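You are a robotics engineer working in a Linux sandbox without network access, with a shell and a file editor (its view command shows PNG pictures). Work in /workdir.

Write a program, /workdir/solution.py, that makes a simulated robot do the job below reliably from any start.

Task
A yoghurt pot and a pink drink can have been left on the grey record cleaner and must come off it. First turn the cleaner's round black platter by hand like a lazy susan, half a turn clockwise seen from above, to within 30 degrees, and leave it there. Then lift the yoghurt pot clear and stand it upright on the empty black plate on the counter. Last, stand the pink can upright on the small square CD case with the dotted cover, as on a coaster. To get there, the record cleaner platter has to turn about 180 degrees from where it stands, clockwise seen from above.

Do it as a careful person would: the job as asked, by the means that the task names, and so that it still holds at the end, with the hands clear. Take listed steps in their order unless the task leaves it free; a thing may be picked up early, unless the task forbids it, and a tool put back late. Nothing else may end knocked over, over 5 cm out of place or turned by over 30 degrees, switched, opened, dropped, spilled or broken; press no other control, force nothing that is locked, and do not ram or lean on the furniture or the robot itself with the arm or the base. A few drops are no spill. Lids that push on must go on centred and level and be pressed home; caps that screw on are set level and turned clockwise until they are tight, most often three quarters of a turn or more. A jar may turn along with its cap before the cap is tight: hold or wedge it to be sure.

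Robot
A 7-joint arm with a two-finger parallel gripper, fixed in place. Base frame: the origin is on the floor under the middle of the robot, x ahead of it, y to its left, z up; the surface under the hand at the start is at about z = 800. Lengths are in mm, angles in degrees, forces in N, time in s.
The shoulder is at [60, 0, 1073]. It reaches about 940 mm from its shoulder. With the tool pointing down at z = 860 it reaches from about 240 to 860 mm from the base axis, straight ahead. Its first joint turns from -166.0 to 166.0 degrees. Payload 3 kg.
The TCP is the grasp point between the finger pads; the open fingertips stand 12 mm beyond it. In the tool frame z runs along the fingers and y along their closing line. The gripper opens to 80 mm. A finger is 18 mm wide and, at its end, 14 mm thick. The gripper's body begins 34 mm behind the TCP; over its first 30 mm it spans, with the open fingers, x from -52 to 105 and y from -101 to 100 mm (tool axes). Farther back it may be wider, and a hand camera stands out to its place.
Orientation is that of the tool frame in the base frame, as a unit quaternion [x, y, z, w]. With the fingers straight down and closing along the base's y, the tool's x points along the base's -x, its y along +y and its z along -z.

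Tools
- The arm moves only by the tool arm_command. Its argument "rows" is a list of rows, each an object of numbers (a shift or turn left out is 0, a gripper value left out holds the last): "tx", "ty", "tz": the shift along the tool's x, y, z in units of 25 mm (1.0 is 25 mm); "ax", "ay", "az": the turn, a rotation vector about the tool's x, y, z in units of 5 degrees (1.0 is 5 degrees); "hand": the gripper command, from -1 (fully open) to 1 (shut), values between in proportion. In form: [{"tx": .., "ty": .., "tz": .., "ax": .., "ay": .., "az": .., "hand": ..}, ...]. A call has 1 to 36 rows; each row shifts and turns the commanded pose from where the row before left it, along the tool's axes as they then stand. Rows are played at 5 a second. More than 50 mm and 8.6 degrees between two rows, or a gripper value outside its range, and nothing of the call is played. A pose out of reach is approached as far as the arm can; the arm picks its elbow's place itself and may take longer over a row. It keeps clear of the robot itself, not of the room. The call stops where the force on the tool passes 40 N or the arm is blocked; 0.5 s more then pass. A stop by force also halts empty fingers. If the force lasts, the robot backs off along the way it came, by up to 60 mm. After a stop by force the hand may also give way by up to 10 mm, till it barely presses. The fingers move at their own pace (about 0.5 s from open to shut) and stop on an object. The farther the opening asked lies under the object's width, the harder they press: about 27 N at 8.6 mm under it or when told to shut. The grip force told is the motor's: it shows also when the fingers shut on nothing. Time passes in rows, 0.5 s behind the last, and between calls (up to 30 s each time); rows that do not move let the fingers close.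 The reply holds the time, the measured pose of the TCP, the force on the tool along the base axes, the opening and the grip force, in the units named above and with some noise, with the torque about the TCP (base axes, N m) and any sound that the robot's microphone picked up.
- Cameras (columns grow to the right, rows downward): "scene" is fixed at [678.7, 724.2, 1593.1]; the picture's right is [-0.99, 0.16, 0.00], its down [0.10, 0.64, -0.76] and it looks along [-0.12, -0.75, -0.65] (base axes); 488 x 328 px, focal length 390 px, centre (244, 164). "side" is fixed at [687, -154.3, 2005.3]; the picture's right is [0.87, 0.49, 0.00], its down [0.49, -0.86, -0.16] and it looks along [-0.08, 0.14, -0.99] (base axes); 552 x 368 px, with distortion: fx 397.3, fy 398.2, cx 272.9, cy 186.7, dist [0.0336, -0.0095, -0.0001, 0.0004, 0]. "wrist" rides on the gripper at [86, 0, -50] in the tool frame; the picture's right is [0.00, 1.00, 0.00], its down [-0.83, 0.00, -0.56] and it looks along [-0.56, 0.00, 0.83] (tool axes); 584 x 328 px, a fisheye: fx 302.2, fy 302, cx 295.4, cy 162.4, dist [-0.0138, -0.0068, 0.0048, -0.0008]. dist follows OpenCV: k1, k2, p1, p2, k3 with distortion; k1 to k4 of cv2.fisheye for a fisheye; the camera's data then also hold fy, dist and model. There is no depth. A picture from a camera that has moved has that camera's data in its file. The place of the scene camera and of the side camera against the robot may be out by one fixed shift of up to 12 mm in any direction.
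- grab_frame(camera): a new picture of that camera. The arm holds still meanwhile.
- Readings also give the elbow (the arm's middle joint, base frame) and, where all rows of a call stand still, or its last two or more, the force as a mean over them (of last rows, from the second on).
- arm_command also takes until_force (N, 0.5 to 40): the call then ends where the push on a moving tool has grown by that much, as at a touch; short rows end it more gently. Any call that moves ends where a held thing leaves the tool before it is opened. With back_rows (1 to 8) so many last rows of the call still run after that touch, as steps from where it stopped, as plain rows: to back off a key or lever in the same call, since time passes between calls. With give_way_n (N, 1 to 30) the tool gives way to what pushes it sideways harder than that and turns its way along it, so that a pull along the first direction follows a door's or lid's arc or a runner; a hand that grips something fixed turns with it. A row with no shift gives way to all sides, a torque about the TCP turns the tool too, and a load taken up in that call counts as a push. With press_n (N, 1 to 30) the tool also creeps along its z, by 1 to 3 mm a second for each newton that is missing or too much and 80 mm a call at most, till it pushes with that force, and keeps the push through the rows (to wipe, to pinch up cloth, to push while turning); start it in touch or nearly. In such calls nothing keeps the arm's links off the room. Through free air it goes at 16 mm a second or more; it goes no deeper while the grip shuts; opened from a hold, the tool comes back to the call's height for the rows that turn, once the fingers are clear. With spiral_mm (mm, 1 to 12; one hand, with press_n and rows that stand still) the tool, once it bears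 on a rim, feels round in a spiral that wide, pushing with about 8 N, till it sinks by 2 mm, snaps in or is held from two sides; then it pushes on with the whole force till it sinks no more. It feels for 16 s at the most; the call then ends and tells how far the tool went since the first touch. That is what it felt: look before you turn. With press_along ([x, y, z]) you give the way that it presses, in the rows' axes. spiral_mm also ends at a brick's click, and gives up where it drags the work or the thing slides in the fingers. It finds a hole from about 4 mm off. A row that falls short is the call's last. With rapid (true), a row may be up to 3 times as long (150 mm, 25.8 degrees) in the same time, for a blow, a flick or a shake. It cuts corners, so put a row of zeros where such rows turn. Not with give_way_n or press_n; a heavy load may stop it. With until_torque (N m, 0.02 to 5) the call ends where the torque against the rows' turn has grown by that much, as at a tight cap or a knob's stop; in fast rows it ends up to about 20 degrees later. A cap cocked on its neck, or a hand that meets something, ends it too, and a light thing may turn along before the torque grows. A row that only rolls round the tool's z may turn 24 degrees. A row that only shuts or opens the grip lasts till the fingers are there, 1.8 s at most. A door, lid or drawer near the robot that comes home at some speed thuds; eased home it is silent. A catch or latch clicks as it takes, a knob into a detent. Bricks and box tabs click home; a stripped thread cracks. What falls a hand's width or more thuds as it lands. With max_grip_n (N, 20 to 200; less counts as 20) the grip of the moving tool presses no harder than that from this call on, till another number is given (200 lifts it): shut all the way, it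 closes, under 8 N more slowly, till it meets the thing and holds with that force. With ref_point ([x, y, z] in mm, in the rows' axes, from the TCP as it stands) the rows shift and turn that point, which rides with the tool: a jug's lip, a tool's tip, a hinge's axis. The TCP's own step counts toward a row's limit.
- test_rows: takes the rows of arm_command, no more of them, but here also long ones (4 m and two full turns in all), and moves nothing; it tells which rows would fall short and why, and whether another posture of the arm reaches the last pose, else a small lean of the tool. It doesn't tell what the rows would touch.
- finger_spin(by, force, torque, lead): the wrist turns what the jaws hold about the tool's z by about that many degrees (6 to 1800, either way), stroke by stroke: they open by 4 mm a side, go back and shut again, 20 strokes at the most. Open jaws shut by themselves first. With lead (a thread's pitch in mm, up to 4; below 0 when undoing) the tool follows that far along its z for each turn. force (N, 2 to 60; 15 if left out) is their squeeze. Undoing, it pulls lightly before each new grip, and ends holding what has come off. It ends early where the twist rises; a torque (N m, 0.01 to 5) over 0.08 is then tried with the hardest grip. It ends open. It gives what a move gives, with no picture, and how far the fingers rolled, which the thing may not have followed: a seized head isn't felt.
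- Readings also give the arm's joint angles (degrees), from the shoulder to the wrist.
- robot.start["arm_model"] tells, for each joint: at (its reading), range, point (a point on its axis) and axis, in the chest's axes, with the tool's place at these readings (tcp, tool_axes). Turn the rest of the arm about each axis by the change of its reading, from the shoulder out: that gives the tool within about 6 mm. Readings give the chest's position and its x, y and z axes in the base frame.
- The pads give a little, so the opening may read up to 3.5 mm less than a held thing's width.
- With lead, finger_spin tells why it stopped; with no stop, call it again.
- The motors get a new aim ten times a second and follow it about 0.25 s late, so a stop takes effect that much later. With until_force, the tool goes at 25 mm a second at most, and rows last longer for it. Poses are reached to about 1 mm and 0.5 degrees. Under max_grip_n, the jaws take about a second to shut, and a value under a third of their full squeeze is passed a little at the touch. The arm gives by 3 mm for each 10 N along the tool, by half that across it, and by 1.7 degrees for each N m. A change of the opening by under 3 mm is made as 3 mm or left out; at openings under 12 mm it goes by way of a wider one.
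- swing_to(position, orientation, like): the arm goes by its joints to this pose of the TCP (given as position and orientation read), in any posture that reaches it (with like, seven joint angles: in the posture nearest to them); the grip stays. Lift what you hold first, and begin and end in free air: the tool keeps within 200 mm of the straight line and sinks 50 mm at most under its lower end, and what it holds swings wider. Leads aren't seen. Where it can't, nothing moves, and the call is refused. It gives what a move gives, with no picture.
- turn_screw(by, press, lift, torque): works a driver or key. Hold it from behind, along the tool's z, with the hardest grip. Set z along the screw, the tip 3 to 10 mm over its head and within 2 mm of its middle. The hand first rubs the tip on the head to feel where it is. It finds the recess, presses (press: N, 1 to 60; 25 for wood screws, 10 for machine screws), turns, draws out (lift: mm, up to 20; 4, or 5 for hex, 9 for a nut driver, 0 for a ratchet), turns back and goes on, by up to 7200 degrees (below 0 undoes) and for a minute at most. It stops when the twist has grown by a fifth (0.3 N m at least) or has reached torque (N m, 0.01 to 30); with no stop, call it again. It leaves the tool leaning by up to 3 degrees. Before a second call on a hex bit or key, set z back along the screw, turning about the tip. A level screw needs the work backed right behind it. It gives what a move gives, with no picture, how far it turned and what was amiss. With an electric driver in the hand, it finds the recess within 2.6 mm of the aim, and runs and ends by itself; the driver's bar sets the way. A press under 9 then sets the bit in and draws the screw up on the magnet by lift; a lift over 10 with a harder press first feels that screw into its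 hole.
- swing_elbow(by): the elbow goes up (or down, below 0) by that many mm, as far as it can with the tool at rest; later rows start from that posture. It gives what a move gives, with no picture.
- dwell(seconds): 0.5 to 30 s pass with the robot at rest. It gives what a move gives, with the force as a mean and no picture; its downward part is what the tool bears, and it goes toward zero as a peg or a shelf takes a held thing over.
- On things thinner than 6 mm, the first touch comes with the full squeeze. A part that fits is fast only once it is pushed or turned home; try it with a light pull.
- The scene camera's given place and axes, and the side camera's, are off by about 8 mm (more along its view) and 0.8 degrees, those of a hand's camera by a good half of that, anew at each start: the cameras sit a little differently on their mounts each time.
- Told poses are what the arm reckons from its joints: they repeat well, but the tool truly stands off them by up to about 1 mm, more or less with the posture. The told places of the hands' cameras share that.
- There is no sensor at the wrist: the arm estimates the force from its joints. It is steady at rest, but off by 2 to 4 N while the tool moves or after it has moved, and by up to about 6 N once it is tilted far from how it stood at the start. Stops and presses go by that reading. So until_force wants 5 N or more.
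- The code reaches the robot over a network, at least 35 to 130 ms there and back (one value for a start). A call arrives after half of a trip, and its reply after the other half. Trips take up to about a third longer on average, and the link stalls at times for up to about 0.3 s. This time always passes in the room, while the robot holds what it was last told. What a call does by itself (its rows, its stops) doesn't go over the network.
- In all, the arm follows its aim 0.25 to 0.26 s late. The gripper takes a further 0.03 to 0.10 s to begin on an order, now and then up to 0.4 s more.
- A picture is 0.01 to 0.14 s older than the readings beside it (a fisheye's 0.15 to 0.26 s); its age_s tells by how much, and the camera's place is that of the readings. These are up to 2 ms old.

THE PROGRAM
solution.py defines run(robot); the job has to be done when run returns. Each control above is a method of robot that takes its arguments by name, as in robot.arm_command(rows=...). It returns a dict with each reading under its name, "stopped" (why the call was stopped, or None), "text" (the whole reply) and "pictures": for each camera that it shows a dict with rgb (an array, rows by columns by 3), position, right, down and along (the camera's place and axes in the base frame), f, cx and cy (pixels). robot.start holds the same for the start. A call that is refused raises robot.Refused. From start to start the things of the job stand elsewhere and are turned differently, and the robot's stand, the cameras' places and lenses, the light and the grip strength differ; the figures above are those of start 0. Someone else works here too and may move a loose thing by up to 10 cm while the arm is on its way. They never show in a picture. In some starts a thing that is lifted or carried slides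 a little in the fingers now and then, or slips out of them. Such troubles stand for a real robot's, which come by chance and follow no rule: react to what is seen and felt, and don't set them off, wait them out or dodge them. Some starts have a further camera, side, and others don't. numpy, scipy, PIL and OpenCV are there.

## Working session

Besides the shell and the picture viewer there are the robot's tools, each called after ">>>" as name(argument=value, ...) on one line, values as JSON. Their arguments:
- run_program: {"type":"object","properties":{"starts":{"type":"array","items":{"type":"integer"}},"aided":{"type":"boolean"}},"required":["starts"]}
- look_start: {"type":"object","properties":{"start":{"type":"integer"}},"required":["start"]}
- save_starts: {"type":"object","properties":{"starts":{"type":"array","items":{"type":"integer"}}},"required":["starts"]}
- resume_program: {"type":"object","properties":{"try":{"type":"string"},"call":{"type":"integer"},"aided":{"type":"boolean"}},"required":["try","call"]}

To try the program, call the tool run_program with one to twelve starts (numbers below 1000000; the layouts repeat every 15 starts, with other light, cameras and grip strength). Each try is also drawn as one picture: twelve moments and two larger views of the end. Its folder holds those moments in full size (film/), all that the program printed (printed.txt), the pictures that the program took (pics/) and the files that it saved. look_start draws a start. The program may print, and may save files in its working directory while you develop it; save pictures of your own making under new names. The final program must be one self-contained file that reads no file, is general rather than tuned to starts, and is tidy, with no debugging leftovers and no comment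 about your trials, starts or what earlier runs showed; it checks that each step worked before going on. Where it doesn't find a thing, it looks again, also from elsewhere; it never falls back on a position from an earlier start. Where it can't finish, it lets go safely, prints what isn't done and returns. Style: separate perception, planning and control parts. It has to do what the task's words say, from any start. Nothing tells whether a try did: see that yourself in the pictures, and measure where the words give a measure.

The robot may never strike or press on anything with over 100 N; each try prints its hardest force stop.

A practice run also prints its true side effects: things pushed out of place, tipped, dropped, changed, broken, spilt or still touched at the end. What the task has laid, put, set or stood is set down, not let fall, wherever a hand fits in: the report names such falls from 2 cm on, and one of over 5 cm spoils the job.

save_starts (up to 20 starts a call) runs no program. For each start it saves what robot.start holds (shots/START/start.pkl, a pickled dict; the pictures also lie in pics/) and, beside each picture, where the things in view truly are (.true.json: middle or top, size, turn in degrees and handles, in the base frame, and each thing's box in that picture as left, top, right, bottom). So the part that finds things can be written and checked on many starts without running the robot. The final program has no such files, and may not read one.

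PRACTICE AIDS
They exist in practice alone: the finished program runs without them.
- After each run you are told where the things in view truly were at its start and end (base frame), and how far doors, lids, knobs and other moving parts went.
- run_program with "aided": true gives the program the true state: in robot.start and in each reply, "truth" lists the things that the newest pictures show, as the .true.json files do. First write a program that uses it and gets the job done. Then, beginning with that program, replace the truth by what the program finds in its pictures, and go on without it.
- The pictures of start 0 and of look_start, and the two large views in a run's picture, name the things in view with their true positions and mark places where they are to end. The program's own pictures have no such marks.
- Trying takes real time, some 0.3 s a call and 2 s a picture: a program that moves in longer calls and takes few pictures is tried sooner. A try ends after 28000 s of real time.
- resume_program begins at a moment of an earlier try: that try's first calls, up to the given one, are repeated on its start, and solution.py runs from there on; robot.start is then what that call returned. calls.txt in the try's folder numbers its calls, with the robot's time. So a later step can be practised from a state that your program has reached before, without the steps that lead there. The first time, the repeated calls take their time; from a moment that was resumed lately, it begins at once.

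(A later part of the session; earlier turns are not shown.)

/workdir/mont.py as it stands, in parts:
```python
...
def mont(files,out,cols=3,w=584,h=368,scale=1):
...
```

>>> run_program(starts=[1,2,3,4,5,6,7,9], aided=true)

```text
start 1: the program crashed; ended at 118 s after 54 calls; force stops 0; side effects: none; picture: runs/007_start1/film.png
truly, at the start (base frame, mm): record cleaner platter middle [718.0, 290.0, 924.0], turned to -0.0 degrees (shut 0.0, open 360.0); yoghurt pot middle [778.0, 342.0, 966.0], turned -160.0 degrees; side plate middle [371.0, 55.0, 810.0], turned 87.0 degrees; drink can middle [675.0, 325.0, 989.0], turned -96.0 degrees; compact disc case middle [812.0, -301.0, 805.0], turned -164.0 degrees; record cleaner vacuum button middle [550.0, 170.0, 913.0], slid to -0.0 (shut 0.0, open 2.0); velvet record brush middle [350.0, 400.0, 816.0], turned 80.0 degrees; record cleaner fluid button middle [550.0, 130.0, 913.0], slid to -0.0 (shut 0.0, open 2.0); record cleaner turn button middle [550.0, 90.0, 913.0], slid to -0.0 (shut 0.0, open 2.0)
truly, at the end (base frame, mm): record cleaner platter middle [718.0, 290.0, 924.0], turned to 181.6 degrees (shut 0.0, open 360.0); yoghurt pot middle [372.0, 55.0, 840.0], turned 157.0 degrees; side plate middle [371.0, 55.0, 810.0], turned 87.0 degrees; drink can middle [760.0, 254.0, 989.0], turned 82.0 degrees; compact disc case middle [812.0, -301.0, 805.0], turned -164.0 degrees; record cleaner middle [700.0, 240.0, 867.0], turned -90.0 degrees; record cleaner suction arm middle [745.0, 65.0, 948.0], turned to 0.0 degrees (shut 0.0, open 50.0); record cleaner velvet lips middle [681.0, 65.0, 935.0], slid to -0.0 (shut 0.0, open 4.0); record cleaner vacuum button middle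 [550.0, 170.0, 913.0], slid to -0.0 (shut 0.0, open 2.0); record cleaner plug middle [969.0, 190.0, 940.0], turned -90.0 degrees; record cleaner cord middle [937.0, 205.0, 836.0]
truly, parts that move: record cleaner platter turns from 0 (shut) to 360 (open) degrees: -0 at the start, -0 to 182 on the way, 181.6 at the end; record cleaner vacuum button slides from 0 (shut) to 2 (open) mm: -0 at the start, -0 to -0 on the way, -0 at the end; record cleaner fluid button slides from 0 (shut) to 2 (open) mm: -0 at the start, -0 to -0 on the way, -0 at the end; record cleaner turn button slides from 0 (shut) to 2 (open) mm: -0 at the start, -0 to -0 on the way, -0 at the end; record cleaner power button slides from 0 (shut) to 2 (open) mm: -0 at the start, -0 to -0 on the way, -0 at the end; record cleaner velvet lips slides from 0 (shut) to 4 (open) mm: -0 at the start, -0 to -0 on the way, -0 at the end; record cleaner suction arm turns from 0 (shut) to 50 (open) degrees: 0 at the start, 0 to 0 on the way, 0 at the end; disc polisher lid turns from 0 (shut) to 105 (open) degrees: -0 at the start, -0 to -0 on the way, -0 at the end
the drink can is not where it was
the drink can is not where it was
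the drink can is not where it was
Traceback (most recent call last):
  File "solution.py", line 1154, in run
    try: _run(_Spy(robot))
         ~~~~^^^^^^^^^^^^^
  File "solution.py", line 1111, in run
    job.put()
    ~~~~~~~^^
  File "solution.py", line 1072, in put
    hold, item = self.hold, self.hold.item
                            ^^^^^^^^^^^^^^
AttributeError: 'NoneType' object has no attribute 'item'

start 2: the program ran to its end; ended at 47 s after 16 calls; force stops 0; side effects: none; picture: runs/007_start2/film.png
truly, at the start (base frame, mm): record cleaner platter middle [373.0, 713.0, 924.0], turned to 0.0 degrees (shut 0.0, open 360.0); yoghurt pot middle [412.0, 728.0, 966.0], turned -28.0 degrees; side plate middle [251.0, 340.0, 810.0], turned 43.0 degrees; drink can middle [325.0, 635.0, 989.0], turned 102.0 degrees; compact disc case middle [853.0, 256.0, 805.0], turned 73.0 degrees; record cleaner power button middle [424.0, 424.0, 913.0], slid to -0.0 (shut 0.0, open 2.0); record cleaner turn button middle [396.0, 453.0, 913.0], slid to -0.0 (shut 0.0, open 2.0); record cleaner fluid button middle [368.0, 481.0, 913.0], slid to -0.0 (shut 0.0, open 2.0); disc polisher crank middle [536.0, 231.0, 850.0], turned to 0.0 degrees (shut 0.0, open 360.0); record cleaner velvet lips middle [506.0, 528.0, 935.0], slid to -0.0 (shut 0.0, open 4.0); record cleaner vacuum button middle [339.0, 509.0, 913.0], slid to -0.0 (shut 0.0, open 2.0)
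truly, at the end (base frame, mm): record cleaner platter middle [373.0, 713.0, 924.0], turned to 0.0 degrees (shut 0.0, open 360.0); yoghurt pot middle [412.0, 728.0, 966.0], turned -28.0 degrees; side plate middle [251.0, 340.0, 810.0], turned 43.0 degrees; drink can middle [325.0, 635.0, 989.0], turned 102.0 degrees; compact disc case middle [853.0, 256.0, 805.0], turned 73.0 degrees; record cleaner middle [396.0, 665.0, 867.0], turned -45.0 degrees; record cleaner vacuum button middle [339.0, 509.0, 913.0], slid to -0.0 (shut 0.0, open 2.0); record cleaner fluid button middle [368.0, 481.0, 913.0], slid to -0.0 (shut 0.0, open 2.0); record cleaner suction arm middle [551.0, 573.0, 948.0], turned to 0.0 degrees (shut 0.0, open 50.0); record cleaner velvet lips middle [506.0, 528.0, 935.0], slid to -0.0 (shut 0.0, open 4.0); record cleaner turn button middle [396.0, 453.0, 913.0], slid to -0.0 (shut 0.0, open 2.0); record cleaner plug middle [622.0, 820.0, 940.0], turned -45.0 degrees; record cleaner power button middle [424.0, 424.0, 913.0], slid to -0.0 (shut 0.0, open 2.0)
truly, parts that move: record cleaner platter turns from 0 (shut) to 360 (open) degrees: 0 at the start, 0 to 0 on the way, 0 at the end; record cleaner power button slides from 0 (shut) to 2 (open) mm: -0 at the start, -0 to -0 on the way, -0 at the end; record cleaner turn button slides from 0 (shut) to 2 (open) mm: -0 at the start, -0 to -0 on the way, -0 at the end; record cleaner fluid button slides from 0 (shut) to 2 (open) mm: -0 at the start, -0 to -0 on the way, -0 at the end; disc polisher crank turns from 0 (shut) to 360 (open) degrees: 0 at the start, 0 to 0 on the way, 0 at the end; record cleaner velvet lips slides from 0 (shut) to 4 (open) mm: -0 at the start, -0 to -0 on the way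, -0 at the end; record cleaner vacuum button slides from 0 (shut) to 2 (open) mm: -0 at the start, -0 to -0 on the way, -0 at the end; record cleaner suction arm turns from 0 (shut) to 50 (open) degrees: 0 at the start, 0 to 0 on the way, 0 at the end
the arm did not get to where it was sent

start 3: the program ran to its end; ended at 47 s after 18 calls; force stops 0; side effects: none; picture: runs/007_start3/film.png
truly, at the start (base frame, mm): record cleaner platter middle [373.0, 783.0, 924.0], turned to 0.0 degrees (shut 0.0, open 360.0); yoghurt pot middle [398.0, 855.0, 966.0], turned 168.0 degrees; side plate middle [312.0, 391.0, 810.0], turned -132.0 degrees; drink can middle [286.0, 800.0, 989.0], turned 121.0 degrees; compact disc case middle [742.0, 170.0, 805.0], turned -61.0 degrees
truly, at the end (base frame, mm): record cleaner platter middle [373.0, 783.0, 924.0], turned to 0.0 degrees (shut 0.0, open 360.0); yoghurt pot middle [398.0, 855.0, 966.0], turned 168.0 degrees; side plate middle [312.0, 391.0, 810.0], turned -132.0 degrees; drink can middle [286.0, 800.0, 989.0], turned 121.0 degrees; compact disc case middle [742.0, 170.0, 805.0], turned -61.0 degrees; record cleaner velvet lips middle [506.0, 598.0, 935.0], slid to -0.0 (shut 0.0, open 4.0); record cleaner suction arm middle [551.0, 643.0, 948.0], turned to 0.0 degrees (shut 0.0, open 50.0); record cleaner vacuum button middle [339.0, 580.0, 913.0], slid to -0.0 (shut 0.0, open 2.0); record cleaner fluid button middle [368.0, 552.0, 913.0], slid to -0.0 (shut 0.0, open 2.0); record cleaner turn button middle [396.0, 523.0, 913.0], slid to -0.0 (shut 0.0, open 2.0); record cleaner power button middle [424.0, 495.0, 913.0], slid to -0.0 (shut 0.0, open 2.0); record cleaner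 middle [396.0, 735.0, 867.0], turned -45.0 degrees; record cleaner plug middle [622.0, 890.0, 940.0], turned -45.0 degrees
truly, parts that move: record cleaner platter turns from 0 (shut) to 360 (open) degrees: 0 at the start, 0 to 0 on the way, 0 at the end; record cleaner fluid button slides from 0 (shut) to 2 (open) mm: -0 at the start, -0 to -0 on the way, -0 at the end; record cleaner vacuum button slides from 0 (shut) to 2 (open) mm: -0 at the start, -0 to -0 on the way, -0 at the end; record cleaner turn button slides from 0 (shut) to 2 (open) mm: -0 at the start, -0 to -0 on the way, -0 at the end; record cleaner power button slides from 0 (shut) to 2 (open) mm: -0 at the start, -0 to -0 on the way, -0 at the end; record cleaner suction arm turns from 0 (shut) to 50 (open) degrees: 0 at the start, 0 to 0 on the way, 0 at the end; record cleaner velvet lips slides from 0 (shut) to 4 (open) mm: -0 at the start, -0 to -0 on the way, -0 at the end; disc polisher crank turns from 0 (shut) to 360 (open) degrees: 0 at the start, 0 to 0 on the way, 0 at the end
the arm did not get to where it was sent

start 4: the program crashed; ended at 124 s after 57 calls; force stops 0; side effects: none; picture: runs/007_start4/film.png
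truly, at the start (base frame, mm): record cleaner platter middle [338.0, 677.0, 924.0], turned to -0.0 degrees (shut 0.0, open 360.0); yoghurt pot middle [347.0, 777.0, 966.0], turned 122.0 degrees; side plate middle [175.0, 333.0, 810.0], turned 114.0 degrees; drink can middle [265.0, 634.0, 989.0], turned -162.0 degrees; compact disc case middle [902.0, 258.0, 805.0], turned 148.0 degrees; record cleaner vacuum button middle [304.0, 474.0, 913.0], slid to -0.0 (shut 0.0, open 2.0); record cleaner fluid button middle [332.0, 445.0, 913.0], slid to -0.0 (shut 0.0, open 2.0); record cleaner turn button middle [361.0, 417.0, 913.0], slid to -0.0 (shut 0.0, open 2.0); record cleaner power button middle [389.0, 389.0, 913.0], slid to -0.0 (shut 0.0, open 2.0); record cleaner velvet lips middle [471.0, 492.0, 935.0], slid to -0.0 (shut 0.0, open 4.0); record cleaner suction arm middle [516.0, 537.0, 948.0], turned to 0.0 degrees (shut 0.0, open 50.0); record cleaner middle [361.0, 629.0, 867.0], turned -45.0 degrees; velvet record brush middle [0.0, 495.0, 816.0], turned 125.0 degrees
truly, at the end (base frame, mm): record cleaner platter middle [338.0, 677.0, 924.0], turned to 181.4 degrees (shut 0.0, open 360.0); yoghurt pot middle [174.0, 331.0, 840.0], turned -53.0 degrees; side plate middle [175.0, 333.0, 810.0], turned 114.0 degrees; drink can middle [412.0, 719.0, 989.0], turned 17.0 degrees; compact disc case middle [902.0, 258.0, 805.0], turned 148.0 degrees; record cleaner middle [361.0, 629.0, 867.0], turned -45.0 degrees; record cleaner suction arm middle [516.0, 537.0, 948.0], turned to 0.0 degrees (shut 0.0, open 50.0); record cleaner velvet lips middle [471.0, 492.0, 935.0], slid to -0.0 (shut 0.0, open 4.0); record cleaner plug middle [586.0, 784.0, 940.0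], turned -45.0 degrees; record cleaner cord middle [554.0, 772.0, 836.0]
truly, parts that move: record cleaner platter turns from 0 (shut) to 360 (open) degrees: -0 at the start, -0.4 to 181.4 on the way, 181.4 at the end; record cleaner vacuum button slides from 0 (shut) to 2 (open) mm: -0 at the start, -0 to -0 on the way, -0 at the end; record cleaner fluid button slides from 0 (shut) to 2 (open) mm: -0 at the start, -0 to -0 on the way, -0 at the end; record cleaner turn button slides from 0 (shut) to 2 (open) mm: -0 at the start, -0 to -0 on the way, -0 at the end; record cleaner power button slides from 0 (shut) to 2 (open) mm: -0 at the start, -0 to -0 on the way, -0 at the end; record cleaner velvet lips slides from 0 (shut) to 4 (open) mm: -0 at the start, -0 to -0 on the way, -0 at the end; record cleaner suction arm turns from 0 (shut) to 50 (open) degrees: 0 at the start, 0 to 0 on the way, 0 at the end; disc polisher lid turns from 0 (shut) to 105 (open) degrees: -0 at the start, -0 to -0 on the way, -0 at the end
the drink can is not where it was
the drink can is not where it was
the drink can is not where it was
Traceback (most recent call last):
  File "solution.py", line 1154, in run
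    try: _run(_Spy(robot))
         ~~~~^^^^^^^^^^^^^
  File "solution.py", line 1111, in run
    job.put()
    ~~~~~~~^^
  File "solution.py", line 1072, in put
    hold, item = self.hold, self.hold.item
                            ^^^^^^^^^^^^^^
AttributeError: 'NoneType' object has no attribute 'item'

start 5: the program ran to its end; ended at 88 s after 32 calls; force stops 0; side effects: yoghurt cup was dragged, not carried; picture: runs/007_start5/film.png
truly, at the start (base frame, mm): record cleaner platter middle [768.0, 240.0, 924.0], turned to 0.0 degrees (shut 0.0, open 360.0); yoghurt pot middle [819.0, 233.0, 966.0], turned 70.0 degrees; side plate middle [395.0, 31.0, 810.0], turned -100.0 degrees; drink can middle [721.0, 298.0, 989.0], turned -1.0 degrees; compact disc case middle [760.0, -428.0, 805.0], turned 167.0 degrees; disc polisher crank middle [542.0, -215.0, 850.0], turned to 0.0 degrees (shut 0.0, open 360.0); disc middle [440.0, -430.0, 801.0], turned -16.0 degrees
truly, at the end (base frame, mm): record cleaner platter middle [768.0, 240.0, 924.0], turned to 163.3 degrees (shut 0.0, open 360.0); yoghurt pot middle [717.0, 232.0, 966.0], turned -93.0 degrees; side plate middle [395.0, 31.0, 810.0], turned -100.0 degrees; drink can middle [830.0, 198.0, 989.0], turned -164.0 degrees; compact disc case middle [760.0, -428.0, 805.0], turned 167.0 degrees; record cleaner middle [750.0, 190.0, 867.0], turned -90.0 degrees; record cleaner vacuum button middle [600.0, 120.0, 913.0], slid to -0.0 (shut 0.0, open 2.0); record cleaner fluid button middle [600.0, 80.0, 913.0], slid to -0.0 (shut 0.0, open 2.0); record cleaner suction arm middle [795.0, 15.0, 948.0], turned to 0.0 degrees (shut 0.0, open 50.0); record cleaner velvet lips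 middle [731.0, 15.0, 935.0], slid to -0.0 (shut 0.0, open 4.0); record cleaner plug middle [1019.0, 140.0, 940.0], turned -90.0 degrees; record cleaner turn button middle [600.0, 40.0, 913.0], slid to -0.0 (shut 0.0, open 2.0)
truly, parts that move: record cleaner platter turns from 0 (shut) to 360 (open) degrees: 0 at the start, -0.2 to 163.8 on the way, 163.3 at the end; disc polisher crank turns from 0 (shut) to 360 (open) degrees: 0 at the start, 0 to 0 on the way, 0 at the end; record cleaner vacuum button slides from 0 (shut) to 2 (open) mm: -0 at the start, -0 to -0 on the way, -0 at the end; record cleaner fluid button slides from 0 (shut) to 2 (open) mm: -0 at the start, -0 to -0 on the way, -0 at the end; record cleaner turn button slides from 0 (shut) to 2 (open) mm: -0 at the start, -0 to -0 on the way, -0 at the end; record cleaner power button slides from 0 (shut) to 2 (open) mm: -0 at the start, -0 to -0 on the way, -0 at the end; record cleaner velvet lips slides from 0 (shut) to 4 (open) mm: -0 at the start, -0 to -0 on the way, -0 at the end; record cleaner suction arm turns from 0 (shut) to 50 (open) degrees: 0 at the start, 0 to 0 on the way, 0 at the end
the arm did not get to where it was sent

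start 6: the program ran to its end; ended at 155 s after 68 calls; force stops 0; side effects: yoghurt cup broken; picture: runs/007_start6/film.png
truly, at the start (base frame, mm): record cleaner platter middle [338.0, 677.0, 924.0], turned to 0.0 degrees (shut 0.0, open 360.0); yoghurt pot middle [346.0, 718.0, 966.0], turned 60.0 degrees; side plate middle [226.0, 274.0, 810.0], turned -133.0 degrees; drink can middle [264.0, 628.0, 989.0], turned -144.0 degrees; compact disc case middle [881.0, 304.0, 805.0], turned 44.0 degrees; record cleaner power button middle [389.0, 389.0, 913.0], slid to -0.0 (shut 0.0, open 2.0); record cleaner turn button middle [361.0, 417.0, 913.0], slid to -0.0 (shut 0.0, open 2.0); record cleaner velvet lips middle [471.0, 492.0, 935.0], slid to -0.0 (shut 0.0, open 4.0); record cleaner fluid button middle [332.0, 445.0, 913.0], slid to -0.0 (shut 0.0, open 2.0); record cleaner suction arm middle [516.0, 537.0, 948.0], turned to 0.0 degrees (shut 0.0, open 50.0); record cleaner vacuum button middle [304.0, 474.0, 913.0], slid to -0.0 (shut 0.0, open 2.0); disc polisher crank middle [500.0, 196.0, 850.0], turned to 0.0 degrees (shut 0.0, open 360.0); disc polisher lid middle [586.0, 289.0, 842.0], turned to -0.0 degrees (shut 0.0, open 105.0); disc polisher middle [552.0, 255.0, 820.0], turned -45.0 degrees
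truly, at the end (base frame, mm): record cleaner platter middle [338.0, 677.0, 924.0], turned to 180.6 degrees (shut 0.0, open 360.0); yoghurt pot middle [224.0, 270.0, 840.0], turned -128.0 degrees; side plate middle [226.0, 274.0, 810.0], turned -133.0 degrees; drink can middle [881.0, 304.0, 868.0], turned -8.0 degrees; compact disc case middle [881.0, 304.0, 805.0], turned 44.0 degrees; disc polisher lid middle [586.0, 289.0, 842.0], turned to -0.0 degrees (shut 0.0, open 105.0); disc polisher middle [552.0, 255.0, 820.0], turned -45.0 degrees; disc polisher crank middle [500.0, 196.0, 850.0], turned to 0.0 degrees (shut 0.0, open 360.0); record cleaner suction arm middle [516.0, 537.0, 948.0], turned to 0.0 degrees (shut 0.0, open 50.0); record cleaner velvet lips middle [471.0, 492.0, 935.0], slid to -0.0 (shut 0.0, open 4.0)
truly, parts that move: record cleaner platter turns from 0 (shut) to 360 (open) degrees: 0 at the start, -0.3 to 180.7 on the way, 180.6 at the end; record cleaner power button slides from 0 (shut) to 2 (open) mm: -0 at the start, -0 to -0 on the way, -0 at the end; record cleaner turn button slides from 0 (shut) to 2 (open) mm: -0 at the start, -0 to -0 on the way, -0 at the end; record cleaner velvet lips slides from 0 (shut) to 4 (open) mm: -0 at the start, -0 to -0 on the way, -0 at the end; record cleaner fluid button slides from 0 (shut) to 2 (open) mm: -0 at the start, -0 to -0 on the way, -0 at the end; record cleaner suction arm turns from 0 (shut) to 50 (open) degrees: 0 at the start, 0 to 0 on the way, 0 at the end; record cleaner vacuum button slides from 0 (shut) to 2 (open) mm: -0 at the start, -0 to -0 on the way, -0 at the end; disc polisher crank turns from 0 (shut) to 360 (open) degrees: 0 at the start, 0 to 0 on the way,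 0 at the end

start 7: the program crashed; ended at 170 s after 72 calls; force stops 0; side effects: yoghurt cup broken; picture: runs/007_start7/film.png
truly, at the start (base frame, mm): record cleaner platter middle [338.0, 748.0, 924.0], turned to 0.0 degrees (shut 0.0, open 360.0); yoghurt pot middle [377.0, 800.0, 966.0], turned -96.0 degrees; side plate middle [165.0, 375.0, 810.0], turned 44.0 degrees; drink can middle [253.0, 733.0, 989.0], turned -59.0 degrees; compact disc case middle [884.0, 387.0, 805.0], turned -153.0 degrees; record cleaner power button middle [389.0, 460.0, 913.0], slid to -0.0 (shut 0.0, open 2.0); disc polisher crank middle [500.0, 266.0, 850.0], turned to 0.0 degrees (shut 0.0, open 360.0); record cleaner turn button middle [361.0, 488.0, 913.0], slid to -0.0 (shut 0.0, open 2.0); disc polisher lid middle [586.0, 360.0, 842.0], turned to -0.0 degrees (shut 0.0, open 105.0); record cleaner velvet lips middle [471.0, 563.0, 935.0], slid to -0.0 (shut 0.0, open 4.0); disc polisher middle [552.0, 325.0, 820.0], turned -45.0 degrees; record cleaner fluid button middle [332.0, 516.0, 913.0], slid to -0.0 (shut 0.0, open 2.0); record cleaner suction arm middle [516.0, 608.0, 948.0], turned to 0.0 degrees (shut 0.0, open 50.0); record cleaner vacuum button middle [304.0, 544.0, 913.0], slid to -0.0 (shut 0.0, open 2.0)
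truly, at the end (base frame, mm): record cleaner platter middle [338.0, 748.0, 924.0], turned to 175.2 degrees (shut 0.0, open 360.0); yoghurt pot middle [165.0, 374.0, 840.0], turned 93.0 degrees; side plate middle [165.0, 375.0, 810.0], turned 44.0 degrees; drink can middle [421.0, 771.0, 989.0], turned 126.0 degrees; compact disc case middle [884.0, 387.0, 805.0], turned -153.0 degrees; record cleaner suction arm middle [516.0, 608.0, 948.0], turned to 0.0 degrees (shut 0.0, open 50.0); record cleaner middle [361.0, 700.0, 867.0], turned -45.0 degrees; record cleaner velvet lips middle [471.0, 563.0, 935.0], slid to -0.0 (shut 0.0, open 4.0); record cleaner plug middle [586.0, 855.0, 940.0], turned -45.0 degrees; record cleaner cord middle [553.0, 843.0, 836.0]
truly, parts that move: record cleaner platter turns from 0 (shut) to 360 (open) degrees: 0 at the start, -0.4 to 175.2 on the way, 175.2 at the end; record cleaner power button slides from 0 (shut) to 2 (open) mm: -0 at the start, -0 to -0 on the way, -0 at the end; disc polisher crank turns from 0 (shut) to 360 (open) degrees: 0 at the start, 0 to 0 on the way, 0 at the end; record cleaner turn button slides from 0 (shut) to 2 (open) mm: -0 at the start, -0 to -0 on the way, -0 at the end; disc polisher lid turns from 0 (shut) to 105 (open) degrees: -0 at the start, -0 to -0 on the way, -0 at the end; record cleaner velvet lips slides from 0 (shut) to 4 (open) mm: -0 at the start, -0 to -0 on the way, -0 at the end; record cleaner fluid button slides from 0 (shut) to 2 (open) mm: -0 at the start, -0 to -0 on the way, -0 at the end; record cleaner suction arm turns from 0 (shut) to 50 (open) degrees: 0 at the start, 0 to 0 on the way, 0 at the end
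the drink can is not where it was
the drink can is not where it was
the drink can is not where it was
Traceback (most recent call last):
  File "solution.py", line 1154, in run
    try: _run(_Spy(robot))
         ~~~~^^^^^^^^^^^^^
  File "solution.py", line 1111, in run
    job.put()
    ~~~~~~~^^
  File "solution.py", line 1072, in put
    hold, item = self.hold, self.hold.item
                            ^^^^^^^^^^^^^^
AttributeError: 'NoneType' object has no attribute 'item'

start 9: the program ran to its end; ended at 215 s after 92 calls; force stops 0; side effects: none; picture: runs/007_start9/film.png
truly, at the start (base frame, mm): record cleaner platter middle [338.0, 748.0, 924.0], turned to -0.0 degrees (shut 0.0, open 360.0); yoghurt pot middle [378.0, 745.0, 966.0], turned 58.0 degrees; side plate middle [158.0, 411.0, 810.0], turned 111.0 degrees; drink can middle [288.0, 672.0, 989.0], turned 155.0 degrees; compact disc case middle [816.0, 225.0, 805.0], turned 100.0 degrees; disc polisher crank middle [500.0, 266.0, 850.0], turned to 0.0 degrees (shut 0.0, open 360.0)
truly, at the end (base frame, mm): record cleaner platter middle [338.0, 748.0, 924.0], turned to 181.6 degrees (shut 0.0, open 360.0); yoghurt pot middle [157.0, 409.0, 840.0], turned -118.0 degrees; side plate middle [158.0, 411.0, 810.0], turned 111.0 degrees; drink can middle [817.0, 224.0, 868.0], turned -77.0 degrees; compact disc case middle [816.0, 225.0, 805.0], turned 100.0 degrees; disc polisher lid middle [586.0, 360.0, 842.0], turned to -0.0 degrees (shut 0.0, open 105.0); disc polisher middle [552.0, 325.0, 820.0], turned -45.0 degrees; disc polisher crank middle [500.0, 266.0, 850.0], turned to 0.0 degrees (shut 0.0, open 360.0); disc middle [580.0, 42.0, 801.0], turned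 29.0 degrees
truly, parts that move: record cleaner platter turns from 0 (shut) to 360 (open) degrees: -0 at the start, -0 to 181.6 on the way, 181.6 at the end; disc polisher crank turns from 0 (shut) to 360 (open) degrees: 0 at the start, 0 to 0 on the way, 0 at the end; record cleaner fluid button slides from 0 (shut) to 2 (open) mm: -0 at the start, -0 to -0 on the way, -0 at the end; record cleaner vacuum button slides from 0 (shut) to 2 (open) mm: -0 at the start, -0 to -0 on the way, -0 at the end; record cleaner turn button slides from 0 (shut) to 2 (open) mm: -0 at the start, -0 to -0 on the way, -0 at the end; record cleaner power button slides from 0 (shut) to 2 (open) mm: -0 at the start, -0 to -0 on the way, -0 at the end; record cleaner velvet lips slides from 0 (shut) to 4 (open) mm: -0 at the start, -0 to -0 on the way, -0 at the end; record cleaner suction arm turns from 0 (shut) to 50 (open) degrees: 0 at the start, 0 to 0 on the way, 0 at the end
the drink can is not where it was
```

```bash
cd /workdir && for s in 2 3 5; do echo == $s; tail -n 8 runs/007_start$s/trace.txt | cut -c1-330; done; for s in 1 4 6 7 9; do echo == $s; grep -A1 -E "w (5|6)[0-9]\." runs/007_start$s/trace.txt | head -n 2 | cut -c1-200; done
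```

```text
== 2
12 arm 19  t 38.3 [384.1, 619.7, 1202.2] F [0.4, -0.9, -1.4] w 0.0 q [60, 30, 10, 58, -19, 93, -88]  
13 look wrist
    sight_cleaner 1.31 [375.0, 713.0, 932.0] err [1.6, -0.1]
    sight_pot 1.63 [412.0, 729.0, 932.0] err [-0.4, 0.8]
    sight_can 1.16 [325.0, 636.0, 932.0] err [0.2, 0.6]
14 arm 33  t 43.7 [309.0, 712.6, 1200.3] F [2.6, -1.7, -0.7] w 0.0 q [72, 50, 1, 26, -7, 98, 27]  
15 arm 13  t 45.5 [287.5, 732.2, 1187.8] F [0.1, 0.0, 0.9] w 0.0 q [75, 50, -3, 26, -2, 95, 55]  
16 arm 9  t 46.9 [275.5, 741.7, 1182.5] F [0.3, -1.4, -0.3] w 0.0 q [76, 51, -4, 27, 0, 94, 70]  
== 3
14 arm 19  t 41.5 [361.8, 631.0, 1201.5] F [0.3, 0.7, 0.1] w 0.0 q [76, 31, -12, 57, -8, 92, -93]  
15 look wrist
    sight_cleaner 1.15 [378.0, 781.0, 932.0] err [4.5, -2.4]
    sight_pot 1.57 [399.0, 856.0, 932.0] err [0.7, 1.0]
    sight_can 1.23 [286.0, 801.0, 932.0] err [-0.2, 1.0]
16 arm 17  t 45.1 [391.4, 648.8, 1201.2] F [0.0, 1.0, 0.0] w 0.0 q [70, 51, -13, 23, -1, 106, -73]  
17 arm 9  t 46.1 [394.1, 650.0, 1199.4] F [1.8, 0.2, -0.5] w 0.0 q [70, 51, -13, 22, 0, 106, -71]  
18 arm 8  t 47.2 [397.2, 651.0, 1196.4] F [0.4, 1.3, -0.5] w 0.0 q [70, 48, -14, 28, 0, 103, -68]  
== 5
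    sight_cleaner 1.44 [771.0, 242.0, 932.0] err [2.6, 1.6]
    sight_pot 1.64 [719.0, 234.0, 932.0] err [1.5, 2.1]
    sight_can 1.54 [830.0, 201.0, 932.0] err [-0.5, 3.2]
    turn 160.3 -> 163.0
29 arm 36  t 85.0 [733.5, 333.9, 1201.8] F [-0.8, -1.0, 1.4] w 0.0 q [30, 48, -11, 27, 9, 98, 41]  
30 arm 9  t 85.8 [730.6, 335.5, 1202.1] F [-1.1, -1.8, 0.6] w 0.0 q [30, 48, -12, 28, 9, 99, 45]  
31 arm 10  t 87.0 [728.7, 337.4, 1197.5] F [-1.8, -2.0, 0.3] w 0.0 q [30, 50, -12, 25, 9, 100, 51]  
32 arm 10  t 88.2 [727.8, 338.3, 1193.6] F [-2.0, -1.7, 0.2] w 0.0 q [30, 51, -12, 24, 9, 101, 55]  
== 1
30 arm 3  t 77.6 [656.0, 238.9, 984.6] F [0.9, -0.9, -0.9] w 59.0 q [66, 25, -48, 110, 25, 47, -16]  
31 arm 7  t 79.6 [655.5, 238.9, 1010.2] F [0.5, 0.1, -2.8] w 58.8 q [67, 23, -50, 109, 23, 49, -15]  
== 4
32 arm 3  t 81.9 [328.0, 579.3, 984.5] F [-0.3, -2.0, -0.7] w 60.4 q [75, 21, -10, 104, 4, 56, -2]  
33 arm 7  t 83.9 [327.7, 579.2, 1009.7] F [-1.3, -0.4, -2.7] w 60.4 q [74, 19, -10, 103, 3, 59, -2]  
== 6
36 arm 3  t 93.4 [330.9, 639.3, 985.7] F [1.4, -1.0, 0.4] w 51.7 q [78, 31, -14, 89, 8, 61, -5]  ['heard: crack, crack']
37 arm 7  t 95.4 [330.9, 638.8, 1010.2] F [0.8, -1.3, -1.4] w 51.5 q [78, 29, -14, 88, 8, 64, -4]  
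== 7
48 arm 3  t 127.3 [303.5, 694.4, 984.8] F [-0.5, 0.6, 2.0] w 55.2 q [66, 39, 7, 74, -4, 67, 2]  ['heard: crack']
49 arm 7  t 129.3 [303.2, 694.2, 1009.8] F [-1.1, 0.5, -4.0] w 55.2 q [66, 38, 7, 72, -4, 70, 2]  
== 9
55 arm 3  t 145.2 [298.6, 752.8, 984.6] F [0.4, -0.7, -0.3] w 58.8 q [72, 46, 1, 64, -1, 62, 0]  
56 arm 7  t 147.2 [298.5, 752.9, 1010.0] F [0.6, 1.1, -2.4] w 58.8 q [72, 46, 1, 61, -1, 65, 0]  
```

```bash
cd /workdir && tail -n +22 runs/007_start6/trace.txt | cut -c1-220
```

```text
    sight_cleaner 1.47 [342.0, 678.0, 932.0] err [4.1, 0.9]
    sight_pot 1.64 [346.0, 720.0, 932.0] err [-0.1, 1.5]
    sight_can 1.18 [262.0, 630.0, 932.0] err [-1.9, 1.9]
15 arm 11  t 41.6 [436.0, 630.6, 1200.4] F [-0.2, -1.5, -1.5] w 0.0 q [65, 50, -7, 24, -7, 105, -99]  
16 arm 5  t 43.2 [450.8, 632.2, 1175.8] F [0.7, -1.1, -0.4] w 0.0 q [67, 45, -12, 38, -3, 96, -100]  
17 arm 10  t 45.7 [452.4, 630.3, 957.6] F [1.7, -1.1, -1.1] w 0.0 q [69, 42, -12, 76, -5, 62, -95]  
18 arm 11 {'until_force': 6.0} t 48.3 [451.6, 632.0, 947.0] F [1.2, -1.0, -0.2] w 0.0 q [69, 42, -12, 76, -5, 61, -94] stopped in row 10: TOUCH 
19 arm 36 {'press_n': 8.0} t 56.0 [217.3, 669.0, 946.7] F [-4.9, -0.4, 9.8] w 0.0 q [89, 35, -19, 87, 25, 66, 57]  
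20 arm 7 {'press_n': 8.0} t 58.0 [226.5, 723.4, 946.8] F [-3.0, -0.3, 9.4] w 0.0 q [89, 43, -21, 76, 30, 64, 82]  
21 arm 6  t 59.7 [227.9, 722.4, 957.0] F [0.6, -1.2, -0.1] w 0.0 q [89, 43, -21, 75, 29, 66, 83]  
22 arm 5  t 61.3 [226.3, 724.1, 961.7] F [0.9, -1.4, -0.1] w 0.0 q [89, 43, -21, 75, 29, 66, 83]  
23 arm 17  t 63.5 [226.4, 722.2, 1186.3] F [1.5, -0.9, 1.3] w 0.0 q [79, 49, -17, 30, 26, 102, 95]  
24 arm 7  t 65.4 [275.3, 650.2, 1201.2] F [1.4, -1.4, 0.4] w 0.0 q [78, 31, -18, 57, 22, 98, 72]  
25 look wrist
      TRUE platter 179.6
      TRUE yoghurt pot [346.0, 718.0, 966.0] -> [330.0, 636.0, 966.0] tilt 0
      TRUE drink can [264.0, 628.0, 989.0] -> [411.0, 727.0, 989.0] tilt 0
    sight_cleaner 1.49 [338.0, 678.0, 932.0] err [-0.4, 0.6]
    sight_pot 1.63 [332.0, 636.0, 932.0] err [1.6, 0.5]
    sight_can 0.77 [390.0, 666.0, 932.0] err [-21.4, -60.6]
26 arm 36  t 73.5 [316.3, 640.4, 1203.0] F [0.7, -2.0, 0.9] w 0.0 q [66, 7, 2, 100, 3, 45, -143]  
27 arm 9  t 75.8 [323.9, 638.4, 1202.9] F [0.5, -2.0, -0.3] w 0.0 q [63, 6, 5, 104, 0, 36, -180]  
28 look wrist
    sight_cleaner 1.25 [339.0, 678.0, 932.0] err [1.1, 1.1]
    sight_pot 1.64 [330.0, 636.0, 932.0] err [0.1, 0.5]
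    sight_can 1.55 [412.0, 729.0, 932.0] err [1.5, 1.7]
    turn 179.6 -> 178.7
29 arm 3  t 77.6 [323.9, 638.4, 1203.0] F [0.5, -2.0, -0.3] w 79.9 q [63, 6, 5, 104, 0, 36, -180]  
30 arm 36  t 85.7 [329.4, 636.3, 1110.5] F [1.2, -0.5, 0.8] w 79.9 q [78, 26, -14, 77, 6, 78, -3]  
31 look wrist
    sight_pot 1.58 [330.0, 638.0, 932.0] err [0.4, 1.7]
32 arm 6  t 87.6 [330.5, 638.0, 1039.8] F [1.5, -1.2, 1.5] w 79.9 q [79, 28, -15, 85, 8, 68, -4]  
33 look wrist
    sight_pot 1.38 [331.0, 639.0, 932.0] err [0.9, 2.9]
34 arm 5  t 89.2 [331.5, 638.9, 1039.9] F [1.9, -1.0, 0.6] w 79.9 q [79, 28, -15, 84, 8, 69, -4]  
35 arm 11 {'until_force': 8.0} t 92.0 [330.6, 639.1, 984.8] F [1.5, -1.2, 0.2] w 79.9 q [78, 31, -14, 89, 8, 61, -5]  
36 arm 3  t 93.4 [330.9, 639.3, 985.7] F [1.4, -1.0, 0.4] w 51.7 q [78, 31, -14, 89, 8, 61, -5]  ['heard: crack, crack']
37 arm 7  t 95.4 [330.9, 638.8, 1010.2] F [0.8, -1.3, -1.4] w 51.5 q [78, 29, -14, 88, 8, 64, -4]  
38 arm 22  t 100.3 [229.2, 273.9, 990.5] F [0.6, -1.5, -0.7] w 51.5 q [74, -36, -17, 164, -13, 52, 10]  
39 look wrist
      TRUE yoghurt pot [330.0, 636.0, 966.0] -> [228.0, 271.0, 971.0] tilt 1
    sight_plate 1.57 [227.0, 275.0, 806.0] err [1.2, 0.8]
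40 arm 8  t 102.7 [227.2, 274.5, 898.6] F [1.9, -0.6, -0.8] w 51.5 q [74, -20, -19, 170, -12, 31, 8]  
41 look wrist
      TRUE yoghurt pot [228.0, 271.0, 971.0] -> [226.0, 271.0, 879.0] tilt 1
    sight_plate 1.23 [225.0, 274.0, 806.0] err [-0.8, 0.0]
42 arm 9  t 105.2 [224.8, 274.1, 884.5] F [0.6, -2.2, -0.9] w 51.5 q [74, -18, -19, 170, -13, 26, 8]  
43 look wrist
      TRUE yoghurt pot [226.0, 271.0, 879.0] -> [223.0, 271.0, 865.0] tilt 1
44 arm 16 {'until_force': 6.0} t 108.8 [225.3, 273.5, 859.6] F [0.6, -3.3, 2.0] w 51.4 q [75, -11, -19, 171, -11, 20, 8] stopped in row 15: TOUCH 
45 arm 3  t 110.1 [225.3, 273.4, 859.6] F [0.7, -2.6, 1.4] w 80.0 q [75, -11, -19, 171, -11, 20, 8]  
46 arm 8  t 112.3 [224.5, 273.9, 914.6] F [1.0, -0.9, -0.6] w 80.0 q [73, -24, -17, 170, -12, 34, 9]  
47 arm 7  t 114.2 [225.1, 274.0, 1004.5] F [0.0, -0.6, 0.2] w 80.0 q [73, -38, -15, 164, -11, 54, 9]  
48 look wrist
      TRUE yoghurt pot [223.0, 271.0, 865.0] -> [224.0, 270.0, 840.0] tilt 0
    sight_pot 0.55 [222.0, 273.0, 806.0] err [-1.7, 2.6]
    sight_plate 1.59 [228.0, 275.0, 806.0] err [1.7, 0.5]
49 arm 36  t 122.3 [393.7, 692.4, 1136.0] F [0.2, -1.8, -0.2] w 80.0 q [89, 22, -26, 99, 24, 17, -197]  
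50 arm 2  t 123.3 [393.5, 692.4, 1135.9] F [-0.1, -1.9, -0.3] w 80.0 q [89, 22, -26, 99, 25, 17, -197]  
51 look wrist
    sight_can 1.54 [411.0, 727.0, 932.0] err [0.4, -0.0]
52 arm 6  t 125.1 [393.5, 690.4, 1067.1] F [0.3, -1.7, -0.8] w 80.0 q [76, 25, -11, 104, 18, 7, -194]  
53 look wrist
    sight_can 1.37 [411.0, 727.0, 932.0] err [0.2, -0.4]
54 arm 2  t 126.2 [393.6, 689.0, 1067.3] F [0.2, -2.0, -0.7] w 80.0 q [75, 25, -11, 104, 18, 8, -194]  
55 arm 12 {'until_force': 8.0} t 129.2 [410.2, 724.4, 1027.9] F [0.7, -3.2, -1.6] w 80.0 q [71, 34, -6, 95, 14, 6, -190]  
56 arm 3  t 130.5 [410.0, 724.0, 1028.0] F [-0.1, -3.5, -2.1] w 65.0 q [71, 34, -6, 95, 14, 6, -190]  
57 arm 7  t 132.4 [410.3, 724.8, 1052.8] F [1.2, -2.4, -5.9] w 65.0 q [71, 32, -7, 94, 13, 9, -189]  
58 arm 34  t 139.9 [761.3, 259.5, 1036.4] F [0.6, -2.2, -5.7] w 65.0 q [25, 24, -4, 109, 11, 1, -188]  
59 look wrist
      TRUE platter 180.6
      TRUE drink can [411.0, 727.0, 989.0] -> [764.0, 260.0, 998.0] tilt 1
    sight_case 1.33 [882.0, 304.0, 810.0] err [0.5, 0.0]
60 arm 7  t 142.2 [794.7, 272.0, 975.8] F [1.4, -2.9, -5.7] w 65.0 q [23, 36, -2, 101, 9, -1, -188]  
61 look wrist
      TRUE drink can [764.0, 260.0, 998.0] -> [797.0, 273.0, 937.0] tilt 1
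    sight_case 1.35 [882.0, 304.0, 810.0] err [1.1, -0.3]
62 arm 12  t 145.5 [880.0, 303.7, 930.7] F [1.0, -1.6, -4.3] w 65.0 q [22, 56, -2, 70, 6, 8, -184]  
63 look wrist
      TRUE drink can [797.0, 273.0, 937.0] -> [883.0, 304.0, 892.0] tilt 0
64 arm 16 {'until_force': 6.0} t 149.4 [879.2, 302.9, 906.6] F [0.2, -1.8, -2.4] w 65.0 q [22, 59, -2, 70, 5, 6, -183] stopped in row 16: TOUCH 
65 arm 3  t 150.8 [879.2, 302.9, 906.6] F [0.9, -1.4, -0.9] w 80.0 q [22, 59, -2, 70, 5, 6, -183]  
66 arm 8  t 152.9 [842.5, 289.6, 945.3] F [0.3, -1.7, -3.0] w 80.0 q [21, 47, -1, 86, 4, 2, -183]  
67 arm 7  t 154.9 [843.4, 289.6, 1035.3] F [-0.4, -2.5, -2.9] w 80.0 q [23, 39, -3, 85, 5, 11, -183]  
68 look wrist
      TRUE drink can [883.0, 304.0, 892.0] -> [881.0, 304.0, 868.0] tilt 0
    sight_can 0.99 [880.0, 306.0, 810.0] err [-0.7, 2.4]
    sight_case 0.49 [880.0, 304.0, 810.0] err [-0.8, -0.3]
```

```bash
cd /workdir && cat dev/ev.py; cat mont.py; head -c 1500 runs/007_start6/calls.txt; for s in 1 4 7 9; do echo == $s; grep -B3 "sight_can 0" runs/007_start$s/trace.txt | grep -E "look|sight_can|arm" | cut -c1-150; done
```

```text
import sys,pickle,time,json,glob
exec(''.join(open(f'dev/{n}.py').read() for n in ('p0_head','p1_geom','p2_perc')))
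def wview(r):
    p=Pose.from_reading(r['position'],r['orientation']); w=r.get('grip_width',80)
    hid=[p.to_base(f) for f in finger_points(w)]
    return View(r['pictures']['wrist'],hid)
def inview(v,P):
    u=v.project(np.array(P,float)); h,w=v.clear.shape
    return 0<u[0]<w-1 and 0<u[1]<h-1 and v.clear[int(u[1]),int(u[0])]>0
import sys,cv2,numpy as np
def mont(files,out,cols=3,w=584,h=368,scale=1):
    ims=[]
    for f in files:
        im=cv2.imread(f) if isinstance(f,str) else f
        c=np.zeros((h,w,3),np.uint8)
        if im is not None:
            k=min(w/im.shape[1],h/im.shape[0])
            im=cv2.resize(im,None,fx=k,fy=k,interpolation=cv2.INTER_CUBIC)
            c[:im.shape[0],:im.shape[1]]=im[:h,:w]
        if isinstance(f,str): cv2.putText(c,f[-28:],(3,12),0,0.4,(0,255,255),1)
        ims.append(c)
    while len(ims)%cols: ims.append(np.zeros((h,w,3),np.uint8))
    cv2.imwrite(out,np.vstack([np.hstack(ims[i:i+cols]) for i in range(0,len(ims),cols)]))
1 5.2 s arm_command
2 5.2 s grab_frame
3 9.2 s arm_command
4 9.2 s grab_frame
5 13.6 s arm_command
6 13.7 s grab_frame
7 18.6 s arm_command
8 20.2 s arm_command
9 20.2 s grab_frame
10 25.0 s arm_command
11 25.0 s grab_frame
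12 34.5 s arm_command
13 38.8 s arm_command
14 38.9 s grab_frame
15 41.6 s arm_command
16 43.2 s arm_command
17 45.7 s arm_command
18 48.3 s arm_command
19 56.0 s arm_command
20 58.0 s arm_command
21 59.7 s arm_command
22 61.3 s arm_command
23 63.5 s arm_command
24 65.4 s arm_command
25 65.5 s grab_frame
26 73.5 s arm_command
27 75.8 s arm_command
28 75.8 s grab_frame
29 77.6 s arm_command
30 85.7 s arm_command
31 85.8 s grab_frame
32 87.6 s arm_command
33 87.6 s grab_frame
34 89.2 s arm_command
35 92.0 s arm_command
36 93.4 s arm_command
37 95.4 s arm_command
38 100.3 s arm_command
39 100.4 s grab_frame
40 102.7 s arm_command
41 102.7 s grab_frame
42 105.2 s arm_command
43 105.3 s grab_frame
44 108.8 s arm_command
45 110.1 s arm_command
46 112.3 s arm_command
47 114.2 s arm_command
48 114.3 s grab_frame
49 122.3 s arm_command
50 123.3 s arm_command
51 123.3 s grab_frame
52 125.1 s arm_command
53 125.2 s grab_frame
54 126.2 s arm_command
55 129.2 s arm_command
56 130.5 s arm_command
57 132.4 s arm_command
58 139.9 s arm_command
59 139.9 s grab_frame
60 142.2 s arm_command
61 142.2 s grab_frame
62 145.5 s arm_command
63 145.6 s grab_frame
64 149.4 s arm_command
65 150.8 s arm_command
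66 152.9 s arm_command
67 154.9 s arm_command
68 154.9 s grab_frame
== 1
    sight_can 1.58 [761.0, 254.0, 932.0] err [1.1, -0.0]
45 arm 6  t 108.4 [722.1, 240.3, 1067.0] F [-1.5, -0.5, 0.3] w 79.9 q [147, -26, -127, 112, -67, 13, -130]  
46 look wrist
    sight_can 0.41 [832.0, 333.0, 932.0] err [72.3, 79.1]
    sight_can 1.59 [761.0, 254.0, 932.0] err [0.9, -0.2]
49 arm 6  t 113.1 [722.0, 239.4, 1067.0] F [-1.6, -0.1, -0.3] w 79.9 q [145, -27, -126, 112, -67, 14, -131]  
50 look wrist
    sight_can 0.38 [831.0, 333.0, 932.0] err [70.6, 79.3]
    sight_can 1.58 [761.0, 254.0, 932.0] err [0.9, -0.0]
53 arm 6  t 117.9 [722.7, 239.7, 1066.8] F [-0.8, -0.3, -0.2] w 79.9 q [146, -26, -127, 112, -67, 13, -131]  
54 look wrist
    sight_can 0.38 [831.0, 334.0, 932.0] err [70.6, 80.1]
== 4
    sight_can 1.57 [412.0, 719.0, 932.0] err [0.5, -0.2]
48 arm 6  t 114.6 [393.8, 681.6, 1067.3] F [-1.4, 0.7, 0.8] w 80.0 q [74, 24, -10, 105, 16, 6, -192]  
49 look wrist
    sight_can 0.48 [370.0, 863.0, 932.0] err [-42.4, 143.8]
    sight_can 1.58 [412.0, 719.0, 932.0] err [0.5, -0.4]
52 arm 6  t 119.1 [394.1, 681.9, 1066.7] F [-0.6, -0.5, 1.4] w 80.0 q [74, 24, -9, 105, 15, 6, -192]  
53 look wrist
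    sight_can 0.48 [416.0, 815.0, 932.0] err [3.9, 95.6]
    sight_can 1.58 [413.0, 719.0, 932.0] err [0.7, -0.4]
56 arm 6  t 123.7 [395.2, 682.0, 1066.9] F [-2.2, 0.5, 2.0] w 80.0 q [74, 24, -9, 105, 15, 6, -192]  
57 look wrist
    sight_can 0.50 [369.0, 861.0, 932.0] err [-42.6, 142.3]
== 7
    sight_can 0.46 [482.0, 749.0, 932.0] err [84.4, -60.6]
    sight_can 0.82 [392.0, 710.0, 932.0] err [-29.4, -61.0]
    sight_can 1.58 [421.0, 770.0, 932.0] err [-0.1, -0.6]
63 arm 6  t 159.2 [403.1, 733.9, 1067.0] F [-0.5, 0.6, 0.9] w 80.0 q [62, 32, 4, 92, -5, 11, -176]  
64 look wrist
    sight_can 0.52 [381.0, 910.0, 932.0] err [-40.1, 138.7]
    sight_can 1.58 [421.0, 770.0, 932.0] err [-0.1, -0.6]
67 arm 6  t 164.2 [403.7, 731.9, 1066.6] F [-2.5, 0.3, 0.6] w 80.0 q [61, 32, 4, 92, -6, 11, -177]  
68 look wrist
    sight_can 0.60 [412.0, 896.0, 932.0] err [-8.6, 124.8]
    sight_can 1.58 [421.0, 771.0, 932.0] err [0.1, -0.5]
71 arm 6  t 169.4 [403.7, 734.1, 1067.5] F [-1.7, 2.4, 0.4] w 80.0 q [62, 32, 3, 92, -5, 11, -176]  
72 look wrist
    sight_can 0.54 [414.0, 892.0, 932.0] err [-6.5, 120.9]
== 9
    sight_can 0.50 [265.0, 825.0, 932.0] err [-62.2, -13.4]
    sight_can 0.62 [419.0, 766.0, 932.0] err [29.5, -57.3]
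    sight_can 1.53 [389.0, 822.0, 932.0] err [-0.1, -1.9]
70 arm 6  t 176.3 [372.6, 785.3, 1066.5] F [3.1, 0.3, -1.9] w 79.8 q [67, 39, 2, 81, -2, 16, -179]  
71 look wrist
    sight_can 0.34 [361.0, 935.0, 932.0] err [-28.0, 111.0]
```

```bash
cd /workdir && python3 - <<'E'
exec(open('dev/ev.py').read())
from mont import mont
ims=[]
for s,c in ((1,46),(4,49),(6,53),(6,25),(6,48),(6,68)):
    L=pickle.load(open(f'runs/007_start{s}/log.pkl','rb'))
    r=[x for x in L if x.get('call')==c][0]
    ims.append(np.ascontiguousarray(r['pictures']['wrist']['rgb'][...,::-1]))
mont(ims,'v/z.png',2,730,410)
E
```

```text
(no output)
```

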